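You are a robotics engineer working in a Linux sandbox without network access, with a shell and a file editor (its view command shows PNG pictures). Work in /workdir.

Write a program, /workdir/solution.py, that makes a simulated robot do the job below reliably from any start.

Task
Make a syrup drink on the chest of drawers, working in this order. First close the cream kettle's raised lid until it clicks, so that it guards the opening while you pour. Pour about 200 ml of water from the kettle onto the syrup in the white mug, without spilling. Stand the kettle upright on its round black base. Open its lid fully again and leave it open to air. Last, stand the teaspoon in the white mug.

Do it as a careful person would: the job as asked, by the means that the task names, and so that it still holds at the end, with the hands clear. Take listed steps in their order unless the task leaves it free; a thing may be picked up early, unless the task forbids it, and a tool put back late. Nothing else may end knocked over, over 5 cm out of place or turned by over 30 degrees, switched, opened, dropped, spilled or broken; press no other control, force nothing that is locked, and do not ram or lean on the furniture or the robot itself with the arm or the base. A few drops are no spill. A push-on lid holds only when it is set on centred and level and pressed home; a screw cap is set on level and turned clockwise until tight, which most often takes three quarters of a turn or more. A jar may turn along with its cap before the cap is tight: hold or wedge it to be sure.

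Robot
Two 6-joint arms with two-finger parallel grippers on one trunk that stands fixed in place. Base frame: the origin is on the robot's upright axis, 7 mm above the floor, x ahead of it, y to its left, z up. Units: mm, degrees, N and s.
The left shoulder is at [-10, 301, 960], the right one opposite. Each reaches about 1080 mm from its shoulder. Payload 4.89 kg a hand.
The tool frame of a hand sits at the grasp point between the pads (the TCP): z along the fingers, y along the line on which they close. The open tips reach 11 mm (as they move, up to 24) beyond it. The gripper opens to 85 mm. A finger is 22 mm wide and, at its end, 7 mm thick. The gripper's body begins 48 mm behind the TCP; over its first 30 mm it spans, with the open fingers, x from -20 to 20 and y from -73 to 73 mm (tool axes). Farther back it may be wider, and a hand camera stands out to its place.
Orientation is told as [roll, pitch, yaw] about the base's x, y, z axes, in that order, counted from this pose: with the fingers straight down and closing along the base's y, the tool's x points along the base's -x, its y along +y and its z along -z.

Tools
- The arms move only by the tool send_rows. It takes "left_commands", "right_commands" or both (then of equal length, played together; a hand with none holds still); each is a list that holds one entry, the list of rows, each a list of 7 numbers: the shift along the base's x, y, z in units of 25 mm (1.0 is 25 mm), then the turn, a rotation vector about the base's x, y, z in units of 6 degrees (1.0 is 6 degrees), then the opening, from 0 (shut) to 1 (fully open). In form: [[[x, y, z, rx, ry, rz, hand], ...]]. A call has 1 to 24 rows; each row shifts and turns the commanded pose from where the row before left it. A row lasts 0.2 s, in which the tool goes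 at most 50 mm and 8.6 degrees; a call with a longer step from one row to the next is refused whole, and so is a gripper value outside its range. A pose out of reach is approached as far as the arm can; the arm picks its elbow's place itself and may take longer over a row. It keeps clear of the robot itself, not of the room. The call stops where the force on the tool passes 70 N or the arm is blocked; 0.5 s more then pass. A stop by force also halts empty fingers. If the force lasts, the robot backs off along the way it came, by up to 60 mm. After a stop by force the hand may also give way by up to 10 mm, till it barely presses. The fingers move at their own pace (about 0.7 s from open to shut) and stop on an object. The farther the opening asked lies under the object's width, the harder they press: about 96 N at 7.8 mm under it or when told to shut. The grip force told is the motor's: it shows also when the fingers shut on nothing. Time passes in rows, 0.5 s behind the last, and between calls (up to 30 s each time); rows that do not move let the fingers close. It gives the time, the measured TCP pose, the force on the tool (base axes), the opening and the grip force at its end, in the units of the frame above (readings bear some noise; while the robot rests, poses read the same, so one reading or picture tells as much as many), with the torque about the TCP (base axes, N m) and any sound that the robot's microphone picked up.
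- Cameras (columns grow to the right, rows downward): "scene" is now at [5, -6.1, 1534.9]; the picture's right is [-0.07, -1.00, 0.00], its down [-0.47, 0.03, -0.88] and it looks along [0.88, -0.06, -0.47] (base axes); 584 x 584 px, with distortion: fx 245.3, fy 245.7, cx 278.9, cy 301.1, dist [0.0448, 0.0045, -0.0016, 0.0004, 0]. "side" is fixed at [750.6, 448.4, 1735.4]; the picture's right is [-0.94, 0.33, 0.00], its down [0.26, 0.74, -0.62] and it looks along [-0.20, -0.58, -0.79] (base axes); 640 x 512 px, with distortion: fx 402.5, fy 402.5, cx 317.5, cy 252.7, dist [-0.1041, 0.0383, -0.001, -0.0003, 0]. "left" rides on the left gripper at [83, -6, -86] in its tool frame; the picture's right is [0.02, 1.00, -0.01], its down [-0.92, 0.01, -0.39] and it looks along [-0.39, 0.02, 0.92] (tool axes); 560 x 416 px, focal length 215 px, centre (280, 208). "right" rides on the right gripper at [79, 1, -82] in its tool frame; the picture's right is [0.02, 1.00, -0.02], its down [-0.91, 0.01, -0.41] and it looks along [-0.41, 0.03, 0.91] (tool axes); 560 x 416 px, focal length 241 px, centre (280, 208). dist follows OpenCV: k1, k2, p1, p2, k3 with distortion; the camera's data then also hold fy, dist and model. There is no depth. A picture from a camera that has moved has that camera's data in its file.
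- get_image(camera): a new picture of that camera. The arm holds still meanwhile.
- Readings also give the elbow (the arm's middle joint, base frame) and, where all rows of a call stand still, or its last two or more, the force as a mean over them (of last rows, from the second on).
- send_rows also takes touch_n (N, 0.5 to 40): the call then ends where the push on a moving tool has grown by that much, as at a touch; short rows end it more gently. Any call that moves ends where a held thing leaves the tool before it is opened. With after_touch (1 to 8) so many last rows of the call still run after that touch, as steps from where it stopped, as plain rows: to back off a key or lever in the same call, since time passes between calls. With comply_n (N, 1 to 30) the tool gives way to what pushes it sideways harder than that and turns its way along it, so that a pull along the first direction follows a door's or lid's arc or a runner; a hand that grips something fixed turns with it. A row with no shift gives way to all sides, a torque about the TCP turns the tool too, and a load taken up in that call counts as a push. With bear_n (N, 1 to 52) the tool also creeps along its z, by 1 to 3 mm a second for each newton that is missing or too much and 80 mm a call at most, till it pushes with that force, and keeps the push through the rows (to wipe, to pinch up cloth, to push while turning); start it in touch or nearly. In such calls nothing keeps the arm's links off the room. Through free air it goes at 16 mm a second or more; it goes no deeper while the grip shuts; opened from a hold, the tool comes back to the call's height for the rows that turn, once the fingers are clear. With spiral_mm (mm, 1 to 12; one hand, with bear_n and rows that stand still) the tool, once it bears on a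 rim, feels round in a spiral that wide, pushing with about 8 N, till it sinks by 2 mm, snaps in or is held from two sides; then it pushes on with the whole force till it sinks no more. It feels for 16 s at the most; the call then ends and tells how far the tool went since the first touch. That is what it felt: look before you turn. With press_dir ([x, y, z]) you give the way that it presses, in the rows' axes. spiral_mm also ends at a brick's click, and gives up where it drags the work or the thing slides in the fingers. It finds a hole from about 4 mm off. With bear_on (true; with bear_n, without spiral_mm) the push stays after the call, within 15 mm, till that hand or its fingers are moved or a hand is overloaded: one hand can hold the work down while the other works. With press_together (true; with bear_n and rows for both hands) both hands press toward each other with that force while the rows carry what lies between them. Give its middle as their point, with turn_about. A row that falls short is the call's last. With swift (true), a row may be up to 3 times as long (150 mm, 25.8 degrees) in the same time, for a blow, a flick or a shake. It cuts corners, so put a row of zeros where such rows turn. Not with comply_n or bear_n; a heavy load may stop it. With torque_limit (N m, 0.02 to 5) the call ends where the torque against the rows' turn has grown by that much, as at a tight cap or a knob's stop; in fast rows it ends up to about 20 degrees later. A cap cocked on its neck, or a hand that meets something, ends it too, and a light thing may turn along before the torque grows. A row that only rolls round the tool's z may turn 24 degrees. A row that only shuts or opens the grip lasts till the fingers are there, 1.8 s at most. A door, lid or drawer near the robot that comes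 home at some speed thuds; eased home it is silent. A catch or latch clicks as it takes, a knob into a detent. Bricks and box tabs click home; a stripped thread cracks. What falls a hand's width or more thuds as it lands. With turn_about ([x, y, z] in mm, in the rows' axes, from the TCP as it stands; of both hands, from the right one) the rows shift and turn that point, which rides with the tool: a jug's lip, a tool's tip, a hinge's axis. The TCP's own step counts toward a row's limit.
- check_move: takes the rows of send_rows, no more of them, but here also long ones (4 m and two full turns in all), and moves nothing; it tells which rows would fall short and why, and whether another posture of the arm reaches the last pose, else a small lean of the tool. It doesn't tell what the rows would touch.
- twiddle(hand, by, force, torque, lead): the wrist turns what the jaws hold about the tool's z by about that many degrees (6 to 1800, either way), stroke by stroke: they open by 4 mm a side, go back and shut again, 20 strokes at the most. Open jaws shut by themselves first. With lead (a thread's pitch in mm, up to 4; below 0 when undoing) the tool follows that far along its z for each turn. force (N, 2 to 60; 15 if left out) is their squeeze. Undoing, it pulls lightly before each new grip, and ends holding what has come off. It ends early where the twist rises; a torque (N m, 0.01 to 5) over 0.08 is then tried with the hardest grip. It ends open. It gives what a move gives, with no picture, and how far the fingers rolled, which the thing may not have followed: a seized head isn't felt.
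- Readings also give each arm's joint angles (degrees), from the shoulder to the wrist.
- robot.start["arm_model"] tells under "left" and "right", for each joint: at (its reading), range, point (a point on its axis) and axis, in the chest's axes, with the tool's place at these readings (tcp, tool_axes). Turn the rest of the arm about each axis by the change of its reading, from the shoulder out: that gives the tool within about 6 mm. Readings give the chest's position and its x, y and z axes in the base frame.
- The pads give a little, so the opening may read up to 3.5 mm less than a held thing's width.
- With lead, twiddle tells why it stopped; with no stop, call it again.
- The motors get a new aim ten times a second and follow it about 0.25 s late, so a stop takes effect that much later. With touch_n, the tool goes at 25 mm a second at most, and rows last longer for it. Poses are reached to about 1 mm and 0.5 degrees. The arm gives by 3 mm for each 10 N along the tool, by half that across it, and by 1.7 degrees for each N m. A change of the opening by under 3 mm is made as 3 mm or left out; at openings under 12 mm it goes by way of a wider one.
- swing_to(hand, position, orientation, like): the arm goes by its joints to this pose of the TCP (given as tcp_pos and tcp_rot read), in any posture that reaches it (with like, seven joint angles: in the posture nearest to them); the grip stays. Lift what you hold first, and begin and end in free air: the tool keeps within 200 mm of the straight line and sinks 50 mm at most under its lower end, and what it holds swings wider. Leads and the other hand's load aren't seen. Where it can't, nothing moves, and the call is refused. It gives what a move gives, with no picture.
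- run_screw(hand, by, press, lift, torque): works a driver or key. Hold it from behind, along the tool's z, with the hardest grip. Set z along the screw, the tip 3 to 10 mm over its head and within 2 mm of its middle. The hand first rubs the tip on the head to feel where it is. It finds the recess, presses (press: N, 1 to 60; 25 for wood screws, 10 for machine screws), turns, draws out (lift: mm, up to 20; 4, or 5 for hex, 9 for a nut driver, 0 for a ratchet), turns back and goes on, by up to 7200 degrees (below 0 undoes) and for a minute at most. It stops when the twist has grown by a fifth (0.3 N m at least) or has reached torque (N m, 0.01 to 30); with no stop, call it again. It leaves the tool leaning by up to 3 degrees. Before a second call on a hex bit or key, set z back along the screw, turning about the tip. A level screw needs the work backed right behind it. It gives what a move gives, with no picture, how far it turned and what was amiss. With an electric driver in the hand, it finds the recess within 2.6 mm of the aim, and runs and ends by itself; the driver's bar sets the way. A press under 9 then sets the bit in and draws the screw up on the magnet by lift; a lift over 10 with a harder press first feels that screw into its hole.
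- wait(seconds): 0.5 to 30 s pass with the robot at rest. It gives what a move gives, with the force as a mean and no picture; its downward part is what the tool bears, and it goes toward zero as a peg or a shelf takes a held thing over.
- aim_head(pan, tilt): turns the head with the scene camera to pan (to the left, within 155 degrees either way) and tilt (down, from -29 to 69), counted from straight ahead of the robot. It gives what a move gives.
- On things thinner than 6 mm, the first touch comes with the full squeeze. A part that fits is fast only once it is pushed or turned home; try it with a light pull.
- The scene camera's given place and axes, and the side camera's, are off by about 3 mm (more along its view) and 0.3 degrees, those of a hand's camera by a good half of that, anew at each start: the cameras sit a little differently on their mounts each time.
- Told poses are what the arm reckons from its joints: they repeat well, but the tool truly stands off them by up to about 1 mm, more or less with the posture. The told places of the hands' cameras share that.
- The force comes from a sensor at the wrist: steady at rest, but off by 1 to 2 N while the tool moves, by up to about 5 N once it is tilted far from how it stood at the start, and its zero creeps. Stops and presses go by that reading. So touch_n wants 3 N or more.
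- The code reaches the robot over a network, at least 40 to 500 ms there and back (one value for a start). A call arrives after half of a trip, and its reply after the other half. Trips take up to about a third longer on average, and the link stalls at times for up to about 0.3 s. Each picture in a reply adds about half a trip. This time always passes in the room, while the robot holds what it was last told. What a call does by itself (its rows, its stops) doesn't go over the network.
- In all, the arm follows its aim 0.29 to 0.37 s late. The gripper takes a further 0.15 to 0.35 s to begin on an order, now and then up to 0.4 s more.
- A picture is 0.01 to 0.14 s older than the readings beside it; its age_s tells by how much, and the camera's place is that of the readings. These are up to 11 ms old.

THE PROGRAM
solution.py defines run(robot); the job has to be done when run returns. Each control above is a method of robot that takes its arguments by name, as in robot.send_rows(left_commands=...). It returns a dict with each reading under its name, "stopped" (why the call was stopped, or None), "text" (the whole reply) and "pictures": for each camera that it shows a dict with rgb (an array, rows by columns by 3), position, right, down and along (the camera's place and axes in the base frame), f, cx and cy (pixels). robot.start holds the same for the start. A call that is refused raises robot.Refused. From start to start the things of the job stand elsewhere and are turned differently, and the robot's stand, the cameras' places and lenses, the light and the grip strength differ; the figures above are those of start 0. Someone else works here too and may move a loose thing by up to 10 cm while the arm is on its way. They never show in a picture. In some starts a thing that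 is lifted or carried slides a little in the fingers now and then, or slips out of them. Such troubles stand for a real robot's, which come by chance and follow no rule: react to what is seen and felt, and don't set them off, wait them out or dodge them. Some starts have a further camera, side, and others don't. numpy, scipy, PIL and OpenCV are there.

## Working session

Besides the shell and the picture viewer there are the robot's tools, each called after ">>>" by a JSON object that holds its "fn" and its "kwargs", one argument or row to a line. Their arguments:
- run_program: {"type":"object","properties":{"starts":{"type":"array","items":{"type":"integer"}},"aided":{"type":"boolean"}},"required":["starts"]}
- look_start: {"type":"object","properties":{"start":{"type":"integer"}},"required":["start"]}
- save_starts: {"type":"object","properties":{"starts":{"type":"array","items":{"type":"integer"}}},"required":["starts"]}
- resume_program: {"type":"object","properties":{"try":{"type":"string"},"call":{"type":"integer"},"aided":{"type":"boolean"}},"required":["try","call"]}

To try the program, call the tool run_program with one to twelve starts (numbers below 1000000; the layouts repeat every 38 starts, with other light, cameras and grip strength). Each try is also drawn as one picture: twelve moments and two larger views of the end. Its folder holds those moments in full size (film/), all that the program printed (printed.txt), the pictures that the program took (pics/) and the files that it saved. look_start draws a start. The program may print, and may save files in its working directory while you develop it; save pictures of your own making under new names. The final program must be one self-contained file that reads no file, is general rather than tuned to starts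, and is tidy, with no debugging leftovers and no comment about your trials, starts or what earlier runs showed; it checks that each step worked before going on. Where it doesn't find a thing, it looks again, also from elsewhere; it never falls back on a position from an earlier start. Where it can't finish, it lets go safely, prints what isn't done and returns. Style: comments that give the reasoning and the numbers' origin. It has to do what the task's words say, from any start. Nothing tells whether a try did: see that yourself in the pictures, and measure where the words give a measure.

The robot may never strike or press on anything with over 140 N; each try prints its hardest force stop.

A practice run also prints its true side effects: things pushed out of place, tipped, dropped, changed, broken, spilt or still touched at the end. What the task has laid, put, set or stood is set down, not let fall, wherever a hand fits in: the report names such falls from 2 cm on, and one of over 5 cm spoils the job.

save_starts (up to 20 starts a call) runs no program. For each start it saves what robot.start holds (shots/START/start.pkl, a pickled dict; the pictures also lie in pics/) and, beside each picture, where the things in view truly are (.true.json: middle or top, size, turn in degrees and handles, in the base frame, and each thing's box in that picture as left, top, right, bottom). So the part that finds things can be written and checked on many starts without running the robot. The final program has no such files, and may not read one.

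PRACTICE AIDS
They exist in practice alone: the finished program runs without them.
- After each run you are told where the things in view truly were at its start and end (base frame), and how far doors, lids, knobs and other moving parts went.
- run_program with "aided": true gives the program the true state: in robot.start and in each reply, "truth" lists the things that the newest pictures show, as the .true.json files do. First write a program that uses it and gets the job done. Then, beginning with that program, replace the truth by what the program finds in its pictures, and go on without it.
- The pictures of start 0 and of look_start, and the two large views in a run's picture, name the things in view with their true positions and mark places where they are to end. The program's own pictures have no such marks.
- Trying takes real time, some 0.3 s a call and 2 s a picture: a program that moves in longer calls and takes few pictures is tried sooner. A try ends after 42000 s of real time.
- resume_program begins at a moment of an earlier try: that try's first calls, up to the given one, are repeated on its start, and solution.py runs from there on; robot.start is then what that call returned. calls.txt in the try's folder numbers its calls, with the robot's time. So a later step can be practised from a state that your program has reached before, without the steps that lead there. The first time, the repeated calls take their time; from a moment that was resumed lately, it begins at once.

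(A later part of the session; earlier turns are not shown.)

>>> {"fn": "run_program", "kwargs": {
  "starts": [76,77,79,80,82,92,95,96],
  "aided": true
}}

```text
start 76: the program ran to its end; ended at 241 s after 138 calls; force stops 0; side effects: none; picture: runs/011_start76/film.png
truly, at the start (base frame, mm): kettle lid middle [755.0, -349.0, 1036.0], turned to 82.0 degrees (shut 0.0, open 82.0); kettle middle [757.0, -328.0, 881.0], turned -97.0 degrees; mug middle [827.0, -72.0, 817.0], turned 98.0 degrees; kettle base middle [760.0, -297.0, 782.0], turned -97.0 degrees; teaspoon middle [830.0, 129.0, 778.0], turned -89.0 degrees
truly, at the end (base frame, mm): kettle lid middle [756.0, -349.0, 1036.0], turned to 81.9 degrees (shut 0.0, open 82.0); kettle middle [758.0, -327.0, 882.0], turned -98.0 degrees; mug middle [827.0, -72.0, 817.0], turned 98.0 degrees; kettle base middle [760.0, -297.0, 782.0], turned -97.0 degrees; teaspoon middle [834.0, 128.0, 778.0], turned -94.0 degrees
truly, parts that move: kettle lid turns from 0 (shut) to 82 (open) degrees: 82 at the start, -0 to 82 on the way, 81.9 at the end; kettle switch turns from 0 (shut) to 14 (open) degrees: 0 at the start, 0 to 0 on the way, 0 at the end; top chest drawer slides from 0 (shut) to 334 (open) mm: 0 at the start, 0 to 0 on the way, 0 at the end; second chest drawer slides from 0 (shut) to 334 (open) mm: 0 at the start, 0 to 0 on the way, 0 at the end
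Again: the fingers missed the spoon.
Again: the fingers missed the spoon.
Again: the fingers missed the spoon.
Again: the fingers missed the spoon.
Again: the fingers missed the spoon.
Not done: stand the spoon in the mug (the fingers missed the spoon).

start 77: the program ran to its end; ended at 136 s after 81 calls; force stops 0; side effects: none; picture: runs/011_start77/film.png
truly, at the start (base frame, mm): kettle lid middle [806.0, -152.0, 1097.0], turned to 82.0 degrees (shut 0.0, open 82.0); kettle middle [804.0, -130.0, 936.0], turned -87.0 degrees; mug middle [769.0, 132.0, 869.0], turned -88.0 degrees; kettle base middle [803.0, -98.0, 832.0], turned -87.0 degrees; teaspoon middle [709.0, 431.0, 828.0], turned -148.0 degrees
truly, at the end (base frame, mm): kettle lid middle [807.0, -153.0, 1097.0], turned to 82.0 degrees (shut 0.0, open 82.0); kettle middle [805.0, -131.0, 936.0], turned -87.0 degrees; mug middle [769.0, 132.0, 869.0], turned -88.0 degrees; kettle base middle [803.0, -98.0, 832.0], turned -87.0 degrees; teaspoon middle [793.0, 145.0, 894.0], turned 165.0 degrees
truly, parts that move: kettle lid turns from 0 (shut) to 82 (open) degrees: 82 at the start, -0 to 82 on the way, 82 at the end; kettle switch turns from 0 (shut) to 14 (open) degrees: 0 at the start, 0 to 0 on the way, 0 at the end; top chest drawer slides from 0 (shut) to 348 (open) mm: 0 at the start, 0 to 0 on the way, 0 at the end; second chest drawer slides from 0 (shut) to 348 (open) mm: 0 at the start, 0 to 0 on the way, 0 at the end

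start 79: the program ran to its end; ended at 239 s after 138 calls; force stops 0; side effects: none; picture: runs/011_start79/film.png
truly, at the start (base frame, mm): kettle lid middle [753.0, -217.0, 1081.0], turned to 82.0 degrees (shut 0.0, open 82.0); kettle middle [751.0, -196.0, 922.0], turned -88.0 degrees; mug middle [628.0, 322.0, 856.0], turned 35.0 degrees; kettle base middle [750.0, -164.0, 820.0], turned -88.0 degrees; teaspoon middle [764.0, 352.0, 815.0], turned -66.0 degrees; tumbler middle [672.0, 225.0, 854.0], turned -135.0 degrees
truly, at the end (base frame, mm): kettle lid middle [753.0, -220.0, 1081.0], turned to 82.0 degrees (shut 0.0, open 82.0); kettle middle [751.0, -198.0, 922.0], turned -88.0 degrees; mug middle [628.0, 322.0, 856.0], turned 35.0 degrees; kettle base middle [750.0, -164.0, 820.0], turned -88.0 degrees; teaspoon middle [758.0, 347.0, 815.0], turned -54.0 degrees
truly, parts that move: kettle lid turns from 0 (shut) to 82 (open) degrees: 82 at the start, -0 to 82 on the way, 82 at the end; kettle switch turns from 0 (shut) to 14 (open) degrees: 0 at the start, 0 to 0 on the way, 0 at the end; top chest drawer slides from 0 (shut) to 343 (open) mm: 0 at the start, 0 to 0 on the way, 0 at the end
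Again: the fingers missed the spoon.
Again: the fingers missed the spoon.
Again: the fingers missed the spoon.
Again: the fingers missed the spoon.
Again: the fingers missed the spoon.
Not done: stand the spoon in the mug (the fingers missed the spoon).

start 80: the program ran to its end; ended at 114 s after 58 calls; force stops 0; side effects: none; picture: runs/011_start80/film.png
truly, at the start (base frame, mm): kettle lid middle [773.0, -304.0, 1087.0], turned to 82.0 degrees (shut 0.0, open 82.0); kettle middle [774.0, -282.0, 925.0], turned -92.0 degrees; mug middle [789.0, -12.0, 858.0], turned -1.0 degrees; kettle base middle [775.0, -250.0, 821.0], turned -92.0 degrees; teaspoon middle [866.0, 325.0, 816.0], turned 176.0 degrees
truly, at the end (base frame, mm): kettle lid middle [774.0, -303.0, 1087.0], turned to 81.9 degrees (shut 0.0, open 82.0); kettle middle [775.0, -281.0, 925.0], turned -92.0 degrees; mug middle [789.0, -12.0, 858.0], turned -1.0 degrees; kettle base middle [775.0, -249.0, 821.0], turned -92.0 degrees; teaspoon middle [866.0, 325.0, 816.0], turned 176.0 degrees
truly, parts that move: kettle lid turns from 0 (shut) to 82 (open) degrees: 82 at the start, -0 to 82 on the way, 81.9 at the end; kettle switch turns from 0 (shut) to 14 (open) degrees: 0 at the start, 0 to 0 on the way, 0 at the end; top chest drawer slides from 0 (shut) to 350 (open) mm: 0 at the start, 0 to 0 on the way, 0 at the end
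Not done: stand the spoon in the mug (there is no room to take the spoon).

start 82: the program ran to its end; ended at 183 s after 95 calls; force stops 0; side effects: none; picture: runs/011_start82/film.png
truly, at the start (base frame, mm): kettle lid middle [728.0, -212.0, 1073.0], turned to 82.0 degrees (shut 0.0, open 82.0); kettle middle [727.0, -190.0, 914.0], turned -89.0 degrees; mug middle [753.0, 114.0, 848.0], turned -104.0 degrees; kettle base middle [726.0, -159.0, 812.0], turned -89.0 degrees; teaspoon middle [588.0, 382.0, 808.0], turned -20.0 degrees; tumbler middle [662.0, 201.0, 847.0], turned -59.0 degrees
truly, at the end (base frame, mm): kettle lid middle [727.0, -210.0, 1073.0], turned to 81.9 degrees (shut 0.0, open 82.0); kettle middle [726.0, -189.0, 914.0], turned -89.0 degrees; mug middle [753.0, 114.0, 848.0], turned -104.0 degrees; kettle base middle [726.0, -158.0, 812.0], turned -89.0 degrees; teaspoon middle [765.0, 135.0, 865.0], turned -164.0 degrees
truly, parts that move: kettle lid turns from 0 (shut) to 82 (open) degrees: 82 at the start, -0 to 82 on the way, 81.9 at the end; kettle switch turns from 0 (shut) to 14 (open) degrees: 0 at the start, 0 to 0 on the way, 0 at the end; top chest drawer slides from 0 (shut) to 343 (open) mm: 0 at the start, 0 to 0 on the way, 0 at the end; second chest drawer slides from 0 (shut) to 343 (open) mm: 0 at the start, 0 to 0 on the way, 0 at the end
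Again: the spoon was moved.

start 92: the program crashed; ended at 96 s after 52 calls; force stops 0; side effects: none; picture: runs/011_start92/film.png
truly, at the start (base frame, mm): kettle lid middle [772.0, -182.0, 1043.0], turned to 82.0 degrees (shut 0.0, open 82.0); kettle middle [771.0, -161.0, 888.0], turned -89.0 degrees; mug middle [715.0, 42.0, 823.0], turned 175.0 degrees; kettle base middle [770.0, -130.0, 787.0], turned -89.0 degrees; teaspoon middle [734.0, 362.0, 783.0], turned 72.0 degrees
truly, at the end (base frame, mm): kettle lid middle [773.0, -187.0, 1043.0], turned to 82.0 degrees (shut 0.0, open 82.0); kettle middle [772.0, -166.0, 888.0], turned -90.0 degrees; mug middle [715.0, 42.0, 823.0], turned 175.0 degrees; kettle base middle [770.0, -130.0, 787.0], turned -89.0 degrees; teaspoon middle [734.0, 362.0, 783.0], turned 72.0 degrees; lid middle [933.0, -289.0, 982.0], turned -110.0 degrees; kettle switch middle [677.0, -189.0, 813.0], turned to 0.0 degrees (shut 0.0, open 14.0); flask cup middle [899.0, 154.0, 1003.0], turned -112.0 degrees; water bottle middle [933.0, -289.0, 880.0], turned -110.0 degrees; vacuum flask middle [899.0, 154.0, 900.0], turned -112.0 degrees; tumbler middle [651.0, 269.0, 821.0], turned -46.0 degrees; lid middle [859.0, 361.0, 881.0], turned -115.0 degrees; kettle base plug middle [1030.0, -5.0, 992.0], turned -89.0 degrees; kettle base cord middle [960.0, -29.0, 819.0]
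truly, parts that move: kettle lid turns from 0 (shut) to 82 (open) degrees: 82 at the start, -0 to 82 on the way, 82 at the end; kettle switch turns from 0 (shut) to 14 (open) degrees: 0 at the start, 0 to 0 on the way, 0 at the end; top chest drawer slides from 0 (shut) to 336 (open) mm: 0 at the start, 0 to 0 on the way, 0 at the end
Not done: stand the spoon in the mug (the right arm has no clear way).
Traceback (most recent call last):
  File "solution.py", line 1470, in work
    self.insist(steps[0][0])
    ~~~~~~~~~~~^^^^^^^^^^^^^
  File "solution.py", line 1482, in insist
    return step()
  File "solution.py", line 1401, in stand_spoon
    self.travel("right", PARKED["right"], FULL_OPENING)
    ~~~~~~~~~~~^^^^^^^^^^^^^^^^^^^^^^^^^^^^^^^^^^^^^^^^
  File "solution.py", line 924, in travel
    raise Unfinished(f"the {hand} arm has no clear way")
<run_path>.Unfinished: the right arm has no clear way

During handling of the above exception, another exception occurred:

Traceback (most recent call last):
  File "solution.py", line 1534, in run
    Job(Spy(robot)).work()
    ~~~~~~~~~~~~~~~~~~~~^^
  File "solution.py", line 1474, in work
    self.let_go()
    ~~~~~~~~~~~^^
  File "solution.py", line 1456, in let_go
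    self.leave_kettle()
    ~~~~~~~~~~~~~~~~~^^
  File "solution.py", line 1026, in leave_kettle
    self.back_off("right", distance)
    ~~~~~~~~~~~~~^^^^^^^^^^^^^^^^^^^
  File "solution.py", line 928, in back_off
    self.move(hand, [backed(self.arms.pose[hand], distance)], speed=80)
    ~~~~~~~~~^^^^^^^^^^^^^^^^^^^^^^^^^^^^^^^^^^^^^^^^^^^^^^^^^^^^^^^^^^
  File "solution.py", line 919, in move
    raise Disturbed(f"the {hand} arm was stopped: {stopped}")
<run_path>.Disturbed: the right arm was stopped: stopped in row 4 (right hand): the arm was blocked; the commanded pose is now the measured one

start 95: the program ran to its end; ended at 171 s after 102 calls; force stops 0; side effects: none; picture: runs/011_start95/film.png
truly, at the start (base frame, mm): kettle lid middle [796.0, -147.0, 1100.0], turned to 82.0 degrees (shut 0.0, open 82.0); kettle middle [793.0, -125.0, 939.0], turned -83.0 degrees; mug middle [793.0, 162.0, 871.0], turned 117.0 degrees; kettle base middle [789.0, -93.0, 835.0], turned -83.0 degrees; teaspoon middle [777.0, 308.0, 830.0], turned 6.0 degrees
truly, at the end (base frame, mm): kettle lid middle [797.0, -150.0, 1100.0], turned to 82.0 degrees (shut 0.0, open 82.0); kettle middle [794.0, -128.0, 939.0], turned -83.0 degrees; mug middle [793.0, 162.0, 871.0], turned 117.0 degrees; kettle base middle [789.0, -93.0, 835.0], turned -83.0 degrees; teaspoon middle [810.0, 145.0, 889.0], turned 178.0 degrees
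truly, parts that move: kettle lid turns from 0 (shut) to 82 (open) degrees: 82 at the start, -0 to 82 on the way, 82 at the end; kettle switch turns from 0 (shut) to 14 (open) degrees: 0 at the start, 0 to 0 on the way, 0 at the end; top chest drawer slides from 0 (shut) to 349 (open) mm: 0 at the start, 0 to 0 on the way, 0 at the end; second chest drawer slides from 0 (shut) to 349 (open) mm: 0 at the start, 0 to 0 on the way, 0 at the end
Again: the fingers missed the spoon.

start 96: the program ran to its end; ended at 150 s after 83 calls; force stops 0; side effects: none; picture: runs/011_start96/film.png
truly, at the start (base frame, mm): kettle lid middle [710.0, -258.0, 1078.0], turned to 82.0 degrees (shut 0.0, open 82.0); kettle middle [711.0, -236.0, 919.0], turned -95.0 degrees; mug middle [752.0, 166.0, 853.0], turned 100.0 degrees; kettle base middle [714.0, -205.0, 817.0], turned -95.0 degrees; teaspoon middle [668.0, 63.0, 813.0], turned -10.0 degrees
truly, at the end (base frame, mm): kettle lid middle [710.0, -256.0, 1078.0], turned to 81.9 degrees (shut 0.0, open 82.0); kettle middle [712.0, -234.0, 919.0], turned -95.0 degrees; mug middle [752.0, 166.0, 853.0], turned 100.0 degrees; kettle base middle [714.0, -205.0, 817.0], turned -95.0 degrees; teaspoon middle [763.0, 152.0, 870.0], turned -153.0 degrees
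truly, parts that move: kettle lid turns from 0 (shut) to 82 (open) degrees: 82 at the start, -0 to 82 on the way, 81.9 at the end; kettle switch turns from 0 (shut) to 14 (open) degrees: 0 at the start, 0 to 0 on the way, 0 at the end; top chest drawer slides from 0 (shut) to 343 (open) mm: 0 at the start, 0 to 0 on the way, 0 at the end; second chest drawer slides from 0 (shut) to 343 (open) mm: 0 at the start, 0 to 0 on the way, 0 at the end
```

```bash
cd /workdir && ls && wc -l src/*.py dev/*.py && cat src/a_geom.py src/b_arm.py
```

```text
__pycache__
dev
pics
runs
shots
solution.py
src
start0
    79 src/a_geom.py
   163 src/b_arm.py
   187 src/c_view.py
   312 src/d_things.py
   100 src/e_room.py
   131 src/f_worker.py
   517 src/g_job.py
    49 dev/D.py
    32 dev/aid.py
    18 dev/e1.py
    22 dev/e2.py
    44 dev/e3.py
    29 dev/e4.py
    38 dev/e5.py
    21 dev/e6.py
    15 dev/e7.py
    34 dev/geo.py
    16 dev/kin.py
    62 dev/lib0.py
    13 dev/main.py
    11 dev/mont.py
     9 dev/summ.py
    16 dev/top.py
    15 dev/vp.py
  1933 total
import copy
import itertools

import cv2
import numpy as np
from scipy import ndimage
from scipy.spatial.transform import Rotation

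# ---------------------------------------------------------------------------
# Geometry. Lengths are in mm and angles in degrees; a pose is a 4 x 4 matrix.
# ---------------------------------------------------------------------------

X, Y, Z = np.eye(3)


class Unfinished(Exception):
    """A step cannot be done or did not work."""


class Disturbed(Unfinished):
    """A thing was moved or slipped: the step can be taken up again after a new look."""


def unit(v):
    v = np.asarray(v, float)
    return v / (np.linalg.norm(v, axis=-1, keepdims=True) + 1e-12)


def heading(angle):
    """Level unit vector(s) at this angle from the x axis."""
    a = np.radians(angle)
    return np.stack([np.cos(a), np.sin(a), np.zeros_like(a)], -1)


def bearing(v):
    return float(np.degrees(np.arctan2(v[1], v[0])))


def shift(v):
    pose = np.eye(4)
    pose[:3, 3] = v
    return pose


def turn(rotvec, about=(0, 0, 0)):
    """Turn by a rotation vector about a point."""
    pose = np.eye(4)
    pose[:3, :3] = Rotation.from_rotvec(rotvec, degrees=True).as_matrix()
    pose[:3, 3] = about - pose[:3, :3] @ about
    return pose


def apply(pose, points):
    return np.asarray(points, float) @ pose[:3, :3].T + pose[:3, 3]


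def difference(a, b):
    """Shift and rotation vector that lead from pose a to pose b."""
    rotvec = Rotation.from_matrix(b[:3, :3] @ a[:3, :3].T).as_rotvec(degrees=True)
    return b[:3, 3] - a[:3, 3], rotvec


def between(a, b, share):
    move, rotvec = difference(a, b)
    return shift(move * share) @ turn(rotvec * share, a[:3, 3]) @ a


def tool_pose(place, yaw=0, dip=90, point=(0, 0, 0)):
    """Tool pose that puts `point` (tool axes) at `place`. The fingers point
    towards `yaw`, `dip` under the level; the camera is below or behind them."""
    down = np.diag([-1.0, 1, -1, 1])
    return shift(place) @ turn(Z * yaw) @ turn(Y * (dip - 90)) @ down @ shift(-np.asarray(point, float))


def backed(pose, distance):
    """The tool pose drawn back along its fingers."""
    return pose @ shift(-Z * distance)


# ---------------------------------------------------------------------------
# The arms. Link lengths and ranges are those of robot.start["arm_model"]; only
# the starting posture (elbow up, wrist not flipped) is used.
# ---------------------------------------------------------------------------

HANDS = ("left", "right")
SIDE = {"left": -1, "right": 1}
OTHER = {"left": "right", "right": "left"}
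UPPER_ARM, FOREARM, WRIST_OFFSET, WRIST_LINK, TOOL_LENGTH = 425.0, 392.2, 134.0, 100.0, 242.0
FULL_OPENING = 85.0
# Narrower than the true ranges, to keep off the stops, the stretched elbow and
# the wrist's singular posture.
JOINT_RANGE = np.array([[-120, 120], [-60, 90], [14, 158], [-50, 266], [18, 162], [-172, 172]])


def shoulder(hand):
    return np.array([60.0, -420.0 * SIDE[hand], 960.0])


def joints_for(hand, pose):
    """Joint angles that reach a tool pose, or None if it is out of range."""
    side, along = SIDE[hand], pose[:3, 2]
    wrist = pose[:3, 3] - TOOL_LENGTH * along - shoulder(hand)
    radius = np.hypot(*wrist[:2])
    if radius < 1.5 * WRIST_OFFSET:
        return None
    azimuth = np.arctan2(wrist[1], wrist[0]) - side * np.arcsin(WRIST_OFFSET / radius)
    ahead = heading(np.degrees(azimuth))
    across = np.cross(Z, ahead)
    link = unit(np.cross(along, across))
    out, up = (wrist - WRIST_LINK * link) @ ahead, wrist[2] - WRIST_LINK * link[2]
    elbow = np.arccos(np.clip((out**2 + up**2 - UPPER_ARM**2 - FOREARM**2) / (2 * UPPER_ARM * FOREARM), -1, 1))
    lift = np.arctan2(out, up) - np.arctan2(FOREARM * np.sin(elbow), UPPER_ARM + FOREARM * np.cos(elbow))
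    roll = np.arctan2(np.cross(pose[:3, 0], link) @ along, -link @ pose[:3, 0])
    joints = np.degrees([side * azimuth, lift, elbow, lift + elbow + np.arctan2(link[2], link @ ahead),
                         np.arccos(np.clip(side * along @ across, -1, 1)), side * roll])
    return joints if np.all((joints > JOINT_RANGE[:, 0]) & (joints < JOINT_RANGE[:, 1])) else None


def arm_chain(hand, joints):
    """Tool pose and the arm's centre line, from the upper arm to the wrist."""
    side = SIDE[hand]
    _, lift, elbow, pitch, swing, roll = np.radians(joints)
    ahead = heading(side * joints[0])
    inward = side * np.cross(Z, ahead)
    knee = shoulder(hand) + UPPER_ARM * (np.sin(lift) * ahead + np.cos(lift) * Z)
    cuff = knee + FOREARM * (np.sin(lift + elbow) * ahead + np.cos(lift + elbow) * Z)
    pitch -= lift + elbow
    link = np.cos(pitch) * ahead + np.sin(pitch) * Z
    wrist = cuff + WRIST_OFFSET * inward + WRIST_LINK * link
    along = np.cos(swing) * inward + np.sin(swing) * (np.sin(pitch) * ahead - np.cos(pitch) * Z)
    first = -np.cos(roll) * link - side * np.sin(roll) * np.cross(along, link)
    pose = shift(wrist + TOOL_LENGTH * along)
    pose[:3, :3] = np.c_[first, np.cross(along, first), along]
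    return pose, [knee + WRIST_OFFSET * inward, knee, cuff, cuff + WRIST_OFFSET * inward, wrist]


def arm_balls(hand, joints, opening):
    """Balls (x, y, z, radius) that cover an arm. The gripper's outline is the
    one given for the robot; housings and camera are sized from pictures."""
    pose, chain = arm_chain(hand, joints)
    half = opening / 2
    knuckle = 64 + 0.22 * half
    corners = [(11, half + 8, z) for z in (23, 5, -13)] + [(14, half + 25, -22)]
    corners += [(20, y, z) for y in (knuckle / 3, knuckle) for z in (-48, -78)]
    tool = [(sx * x, sy * y, z, 0) for x, y, z in corners for sx in (-1, 1) for sy in (-1, 1)]
    inside = [(half + 4, z, 4) for z in (19, 7, -5)] + [(half + 12, -25, 12), (knuckle - 19, -62, 19), (18, -64, 20)]
    tool += [(0, sy * y, z, radius) for y, z, radius in inside for sy in (-1, 1)]
    tool += [(0, 0, z, 42) for z in (-110, -145, -180, -215, -258)]
    tool += [(86, 0, -96, 29), (55, 0, -112, 18)]  # the camera and its bracket
    tool = np.array(tool, float)
    tool[:, :3] = apply(pose, tool[:, :3])
    links = [np.c_[np.linspace(a, b, count), np.linspace(*radii, count)] for a, b, count, radii
             in zip(chain, chain[1:], (3, 10, 5, 4), ((65, 65), (55, 44), (48, 48), (48, 46)))]
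    return np.vstack([tool] + links)


def ball_gap(a, b):
    return (np.linalg.norm(a[:, None, :3] - b[None, :, :3], axis=2) - a[:, None, 3] - b[None, :, 3]).min()


class Arms:
    """Sends eased paths as rows and keeps track of the commanded poses."""

    ROW_TIME, MAX_ROWS = 0.2, 24

    def __init__(self, robot):
        self.robot = robot
        self.reply = robot.start
        self.pose = {hand: self.measured(hand) for hand in HANDS}
        self.opening = {hand: min(self.gap(hand), FULL_OPENING) for hand in HANDS}

    def measured(self, hand):
        roll, pitch, yaw = self.reply[hand + "_tcp_rot"]
        angles = turn(Z * yaw) @ turn(Y * pitch) @ turn(X * roll)
        return shift(self.reply[hand + "_tcp_pos"]) @ angles @ tool_pose((0, 0, 0))

    def joints(self, hand):
        return np.delete(self.reply[hand + "_joint angles"], 2)  # the third reading is no joint

    def balls(self, hand):
        return arm_balls(hand, self.joints(hand), self.gap(hand))

    def gap(self, hand):
        return self.reply[hand + "_finger_gap"]

    def force(self, hand):
        return np.array(self.reply.get(hand + "_mean force", self.reply[hand + "_force"]))

    def heard(self, sound):
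        return sound in str(self.reply.get("heard", ""))

    def wait(self, seconds):
        self.reply = self.robot.wait(seconds=seconds)

    def send(self, tracks, **options):
        """One call with a row for each pose of each hand. Tells why it stopped, if it did."""
        for hand, poses in tracks.items():
            rows = []
            for pose in poses:
                move, rotvec = difference(self.pose[hand], pose)
                rows.append(np.r_[move / 25, rotvec / 6, self.opening[hand] / FULL_OPENING].tolist())
                self.pose[hand] = pose
            options[hand + "_commands"] = [rows]
        self.reply = self.robot.send_rows(**options)
        if self.reply["stopped"]:
            for hand in tracks:
                self.pose[hand] = self.measured(hand)
        return self.reply["stopped"]

    def move(self, hand, poses, speed=160, spin=28, opening=None):
        """Follows the poses at a mean speed (mm/s) and spin (degrees/s). Each
        call starts and ends softly, so water stays calm and pictures sharp."""
        if opening is not None:
            self.opening[hand] = opening
        poses = [self.pose[hand]] + list(poses)
        legs = [difference(a, b) for a, b in zip(poses, poses[1:])]
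        times = np.cumsum([0] + [max(np.linalg.norm(move) / speed, np.linalg.norm(rotvec) / spin, 1e-6)
                                 for move, rotvec in legs])
        calls = int(np.ceil(times[-1] / (self.ROW_TIME * self.MAX_ROWS)))
        rows = int(np.ceil(times[-1] / (self.ROW_TIME * calls)))
        pace = np.minimum(np.minimum(np.arange(1, rows + 1), np.arange(rows, 0, -1)), 2.5)
        for call in range(calls):
            at = np.interp((call + np.cumsum(pace) / pace.sum()) * times[-1] / calls, times, range(len(poses)))
            leg = np.minimum(at.astype(int), len(legs) - 1)
            stopped = self.send({hand: [between(poses[i], poses[i + 1], a - i) for i, a in zip(leg, at)]})
            if stopped:
                return stopped
        return None

    def grip(self, hand, opening):
        """Sets the opening, waits for the fingers and gives the gap reached."""
        self.opening[hand] = opening
        self.send({hand: [self.pose[hand]] * 2})
        return self.gap(hand)

    def feel(self, hand, way, force, step=1.5):
        """Creeps along `way` and tells whether the push grew by `force`."""
        rows = int(np.clip(np.ceil(np.linalg.norm(way) / step), 1, self.MAX_ROWS))
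        poses = [shift(way * (i + 1) / rows) @ self.pose[hand] for i in range(rows)]
        return bool(self.send({hand: poses}, touch_n=force))
```

```bash
cd /workdir && cat src/c_view.py src/e_room.py
```

```text
# ---------------------------------------------------------------------------
# Pictures. A thing is first searched for by trying its pattern at many places,
# then measured by fitting its outline to the edges in all views at once.
# ---------------------------------------------------------------------------

CAMERAS = ("left", "right", "scene")
# The stated errors of each camera's place (mm) and axes (degrees).
CAMERA_DOUBT = np.repeat([[1.7, 0.17], [1.7, 0.17], [3.5, 0.3]], 3, axis=1)
# Weights of red, green and blue that make a thing stand out from the brown wood.
LIGHT, STEEL = (0.3, 0.4, 0.3), (-0.85, 0.2, 0.9)
BLUE, PINK, YELLOW = (-1.2, 0, 1.2), (2.2, -4, 2.0), (1.0, 1.3, -2.0)


def hidden(points, eye, balls):
    """Whether a ball lies on the line of sight to each point."""
    covered = np.zeros(points.shape[:-1], bool)
    rays, distance = unit(points - eye), np.linalg.norm(points - eye, axis=-1)
    for ball in balls:
        centre = ball[:3] - eye
        along = rays @ centre
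        covered |= (along > 0) & (along < distance) & (centre @ centre - along**2 < ball[3]**2)
    return covered


class View:
    """A picture with its camera and what of the robot stands in its way:
    balls, and for a hand's camera the pose and opening of its own gripper."""

    def __init__(self, camera, picture, balls, tool=None, opening=0.0):
        self.camera, self.balls, self.tool, self.opening = camera, balls, tool, opening
        self.eye = np.array(picture["position"], float)
        self.axes = np.array([picture["right"], picture["down"], picture["along"]], float)
        self.focal = np.array([picture["f"], picture.get("fy", picture["f"])])
        self.centre = np.array([picture["cx"], picture["cy"]]) - 0.5  # as array indices
        self.lens = picture.get("dist", np.zeros(5))
        # Differences of logarithms depend neither on the light nor on the colour
        # cast. The 8 grey levels added keep the grain in black things small.
        self.tone = np.log(cv2.GaussianBlur(np.asarray(picture["rgb"], np.float32), (0, 0), 0.6) + 8)
        self.light = self.channel(LIGHT)

    def channel(self, weights):
        return self.tone @ np.float32(weights)

    def pixel_size(self, points):
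        return np.linalg.norm(points - self.eye, axis=-1) / self.focal[0]

    def project(self, points):
        local = (points - self.eye) @ self.axes.T
        x, y = np.moveaxis(local[..., :2] / np.maximum(local[..., 2:], 1.0), -1, 0)
        k1, k2, p1, p2, k3 = self.lens
        r = np.minimum(x * x + y * y, 4.0)
        gain = 1 + r * (k1 + r * (k2 + r * k3)) + 2 * p1 * y + 2 * p2 * x
        return np.stack([x * gain + p2 * r, y * gain + p1 * r], -1) * self.focal + self.centre

    def sees(self, points):
        pixels = self.project(points)
        seen = np.all((pixels > 2) & (pixels < np.array(self.light.shape[::-1]) - 3), axis=-1)
        if self.tool is not None:
            # Where the line of sight crosses the near and the far face of the fingers.
            eye, points_here = (apply(np.linalg.inv(self.tool), p) for p in (self.eye, points))
            rays = (points_here - eye) / np.maximum(eye[0] - points_here[..., :1], 1e-3)
            for face in (14, -14):
                _, y, z = np.moveaxis(eye + rays * (eye[0] - face), -1, 0)
                outside = np.abs(y) - self.opening / 2
                seen &= (z > 26) | ((z > -42) & (outside < -2)) | (outside > 12 + np.maximum(0, -5 - z) * 2.5)
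        return seen & ~hidden(points, self.eye, self.balls)

    def sample(self, image, points):
        """The image's values at a table (rows by columns) of points."""
        pixels = np.clip(self.project(points), -1e4, 1e4).astype(np.float32)
        blocks = np.array_split(pixels, len(pixels) // 30000 + 1)  # OpenCV's size limit
        return np.concatenate([cv2.remap(image, block, None, cv2.INTER_LINEAR, borderMode=cv2.BORDER_REPLICATE)
                               for block in blocks])

    def pattern(self, image, places, spots):
        """The image's values at spots (towards the camera, sideways, up) round each place."""
        towards = unit((self.eye - places) * (1, 1, 0))
        axes = np.stack([towards, np.cross(Z, towards), np.broadcast_to(Z, towards.shape)], axis=1)
        return self.sample(image, places[:, None] + spots @ axes)

    def edges(self, points, brighter, reach, colour=LIGHT):
        """How far off each point the nearest strong step towards `brighter` lies, and its contrast."""
        size = self.pixel_size(points)[:, None]
        share = np.linspace(-1, 1, 41)
        reach = np.maximum(reach, 2.5 * size)
        half = np.maximum(0.8 * size, reach / 20)
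        image = np.exp(self.channel(colour))
        dark, bright = (self.sample(image, points[:, None] + (reach * share + side)[..., None] * brighter[:, None])
                        for side in (-half, half))
        best = np.argmax((bright - dark) * (1 - 0.4 * share**2), axis=1)
        contrast = np.log(bright / dark)[np.arange(len(points)), best]
        return reach[:, 0] * share[best], np.where(np.abs(share[best]) < 1, contrast, 0)


def grid(*ranges):
    return np.stack(np.meshgrid(*ranges, indexing="ij"), -1).astype(float)


def ring(radius, height, angles):
    return np.asarray(radius)[..., None] * heading(np.asarray(angles, float)) + np.asarray(height)[..., None] * Z


def edge(points, brighter, shown=True):
    """Outline rows: point, direction of the edge, direction to its brighter side."""
    rows = np.c_[points, np.gradient(points, axis=0), np.broadcast_to(brighter, points.shape)]
    return rows[np.broadcast_to(shown, len(rows))]


def flanks(centres, radii, eye, light):
    """The two outlines of a light or dark round body, as seen from the eye."""
    steps = np.gradient(centres, axis=0)
    along, radii = unit(steps), np.broadcast_to(radii, len(centres))
    slope = np.gradient(radii) / np.linalg.norm(steps, axis=1)
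    height = np.sum((eye - centres) * along, axis=1)
    level = eye - centres - height[:, None] * along
    cos = np.clip((radii + slope * height) / np.linalg.norm(level, axis=1), -1, 1)[:, None]
    outwards = [cos * unit(level) + side * np.sqrt(1 - cos**2) * np.cross(along, unit(level)) for side in (-1, 1)]
    return np.vstack([edge(centres + radii[:, None] * out, -out if light else out, np.abs(cos[:, 0]) < 0.9)
                      for out in outwards])


class Thing:
    """A pose and a scale for a shape whose outline(eye) is known at scale 1."""

    def __init__(self, outline, pose, scale, colour=LIGHT):
        self.outline, self.pose, self.scale, self.colour = outline, pose, scale, colour
        self.match = 0.0

    @property
    def place(self):
        return self.pose[:3, 3]

    @property
    def yaw(self):
        return bearing(self.pose[:3, 0])

    @property
    def tilt(self):
        return float(np.degrees(np.arccos(min(self.pose[2, 2], 1.0))))

    def at(self, points):
        return apply(self.pose, np.asarray(points, float) * self.scale)

    def moved(self, pose):
        return Thing(self.outline, pose, self.scale, self.colour)

    def seen_edges(self, view):
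        """Points of the outline in sight, with the direction across it to the brighter side."""
        rows = self.outline(apply(np.linalg.inv(self.pose), view.eye) / self.scale)
        rows = rows[view.sees(self.at(rows[:, :3]))]
        points, along, brighter = self.at(rows[:, :3]), *(rows[:, i:i + 3] @ self.pose[:3, :3].T for i in (3, 6))
        across = unit(np.cross(along, points - view.eye))
        return points, across * np.sign(np.sum(across * brighter, axis=1))[:, None]

    def fitted(self, views, freedom, reaches=(14, 9, 6, 4, 2.5, 2)):
        """The thing moved onto the edges. `freedom` tells how far its place, turn
        and scale may be off. The cameras' errors are solved for as well, which
        weighs the views fairly. `match` is the share of the outline found."""
        thing = self.moved(self.pose)
        doubt = np.r_[freedom, CAMERA_DOUBT.ravel()] + 1e-6
        total = np.zeros(len(doubt))
        for reach in reaches:
            normal, right_side, hits = np.diag(doubt**-2), -total / doubt**2, [np.zeros(5)]
            for view in views:
                points, across = thing.seen_edges(view)
                if len(points) == 0:
                    continue
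                arm, first = points - thing.place, 7 + 6 * CAMERAS.index(view.camera)
                slopes = np.zeros((len(points), len(doubt)))
                slopes[:, :7] = np.c_[across, np.radians(np.cross(arm, across)), np.sum(arm * across, axis=1)]
                slopes[:, first:first + 6] = np.c_[across @ view.axes.T,
                                                   np.radians(np.cross(points - view.eye, across)) @ view.axes.T]
                expected = points + across * (slopes[:, 7:] @ total[7:])[:, None]
                offset, contrast = view.edges(expected, across, reach, self.colour)
                noise = np.hypot(0.7 * view.pixel_size(points), 0.7)
                weight = np.clip(contrast / 0.1 - 0.5, 0, 1) / (1 + (offset / np.maximum(noise, reach / 2))**2)**2
                normal += slopes.T * (weight / noise**2) @ slopes
                right_side += slopes.T @ (weight / noise**2 * offset)
                hits.append((contrast > 0.06) & (np.abs(offset) < 1.5 * noise))
            step = np.linalg.solve(normal, right_side)
            total += step
            thing.pose = shift(step[:3]) @ turn(step[3:6], thing.place) @ thing.pose
            thing.scale *= 1 + step[6]
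            thing.match = np.concatenate(hits).mean()
        return thing


# ---------------------------------------------------------------------------
# The workplace as it was last seen, and the room that is left in it.
# ---------------------------------------------------------------------------

# Radius and height of what else stands on the chest.
OTHERS = {"flask": (39, 266), "tin": (55, 117), "bottle": (34, 215), "tumbler": (41, 93)}
# Colour, radius, lower and upper end of the part by which each is found.
COLOURED = {"flask": (BLUE, 37, 8, 160), "tin": (PINK, 44, 0, 114), "bottle": (YELLOW, 15, 200, 213)}


class Room:
    def __init__(self, kettle, top, wall):
        self.kettle, self.top, self.wall, self.scale = kettle, top, wall, kettle.scale
        self.base = Thing(base_outline, kettle.pose @ shift(-FOOT_HEIGHT * kettle.scale * Z), kettle.scale)
        self.lid = LID_OPEN
        self.mug = self.spoon = None
        self.others = {}

    def table(self, step):
        """A grid of places on the chest's top."""
        depth, width = TOP_SIZE * self.scale / 2
        return apply(self.top, grid(np.arange(-depth, depth, step), np.arange(-width, width, step), 0)[:, :, 0])

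    def places(self, step):
        return self.table(step).reshape(-1, 3)

    def posts(self, without=()):
        """Upright tubes: place, outer radius, inner radius, height."""
        posts = [(place, OTHERS[name][0], -999, OTHERS[name][1]) for name, place in self.others.items()]
        posts.append((self.base.place, BASE_RADIUS, -999, BASE_HEIGHT))
        if self.mug is not None and "mug" not in without:
            posts += [(self.mug.place, MUG_RADIUS, MUG_BORE, MUG_HEIGHT),
                      (self.mug.at(49 * X), 10, -999, 86), (self.mug.at(67 * X), 10, -999, 80)]
        if self.spoon is not None and "spoon" not in without:
            posts += [(self.spoon.at(along * X), 16, -999, 14) for along in (-54, -27, 0, 27, 54)]
        return np.array([np.r_[place, np.multiply(sizes, self.scale)] for place, *sizes in posts])

    def offsets(self, balls, without):
        """How far the middle of each ball lies beside and above each post."""
        posts = self.posts(without)
        apart = np.linalg.norm(balls[:, None, :2] - posts[:, :2], axis=2)
        return np.maximum(apart - posts[:, 3], posts[:, 4] - apart), balls[:, 2:3] - posts[:, 2] - posts[:, 5]

    def gap(self, balls, without=()):
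        """The least distance from the balls to anything but the things named."""
        beside, above = self.offsets(balls, without)
        ahead, left, up = apply(np.linalg.inv(self.top), balls[:, :3]).T
        gaps = [np.hypot(np.maximum(beside, 0), np.maximum(above, 0)).min(axis=1),
                TOP_SIZE[0] * self.scale / 2 + 15 - ahead, self.wall + left]  # the chest stands at the back wall
        if "top" not in without:
            gaps.append(up)
        gap = (np.min(gaps, axis=0) - balls[:, 3]).min()
        return gap if "kettle" in without else min(gap, ball_gap(balls, kettle_balls(self.kettle, self.lid)))

    def rise(self, balls, margin):
        """How far the balls have to go up to pass over everything by this margin."""
        beside, above = self.offsets(balls, ())
        radius = balls[:, 3:] + margin
        over_posts = np.sqrt(np.maximum(radius**2 - np.maximum(beside, 0)**2, 0)) - above
        return max(over_posts[beside < radius].max(initial=0), (self.top[2, 3] + radius - balls[:, 2:3]).max())

    def behind(self, views, *names):
        """The views with what lies behind these things masked."""
        balls = [post_balls(self.others[name], *np.multiply(OTHERS[name], self.scale))
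                 for name in names if name in self.others]
        if "kettle" in names:
            heights = np.linspace(30, 170, 6)
            balls.append(np.c_[self.kettle.at(heights[:, None] * Z), body_radius(heights) * self.scale])
        if "mug" in names and self.mug is not None:
            balls.append(post_balls(self.mug.place, 44 * self.scale, MUG_HEIGHT * self.scale))
        views = [copy.copy(view) for view in views]
        for view in views:
            view.balls = np.vstack([view.balls] + balls)
        return views

    def find_mug(self, views):
        mug = search_mug(self.behind(views, "kettle"), self.places(7), self.scale)
        self.mug = mug or self.mug
        return mug is not None

    def find_spoon(self, views):
        views = self.behind(views, "kettle", "mug", *COLOURED)
        self.spoon = search_spoon(views, self.places(4), self.scale)
        return self.spoon is not None

    def find_others(self, views):
        """Tells whether all were seen. One that was not stays where it was last seen."""
        views, seen = self.behind(views, "kettle", "mug"), 0
        for name in OTHERS:
            if name in COLOURED:
                colour, *sizes = COLOURED[name]
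                place = search_coloured(views, self.places(5), colour, *np.multiply(sizes, self.scale))
            else:
                close = [view for view in views if view.camera in HANDS]
                place = search_tumbler(self.behind(close, *COLOURED), self.table(2), self.scale)
            if place is not None:
                self.others[name], seen = place, seen + 1
        return seen == len(OTHERS)
```

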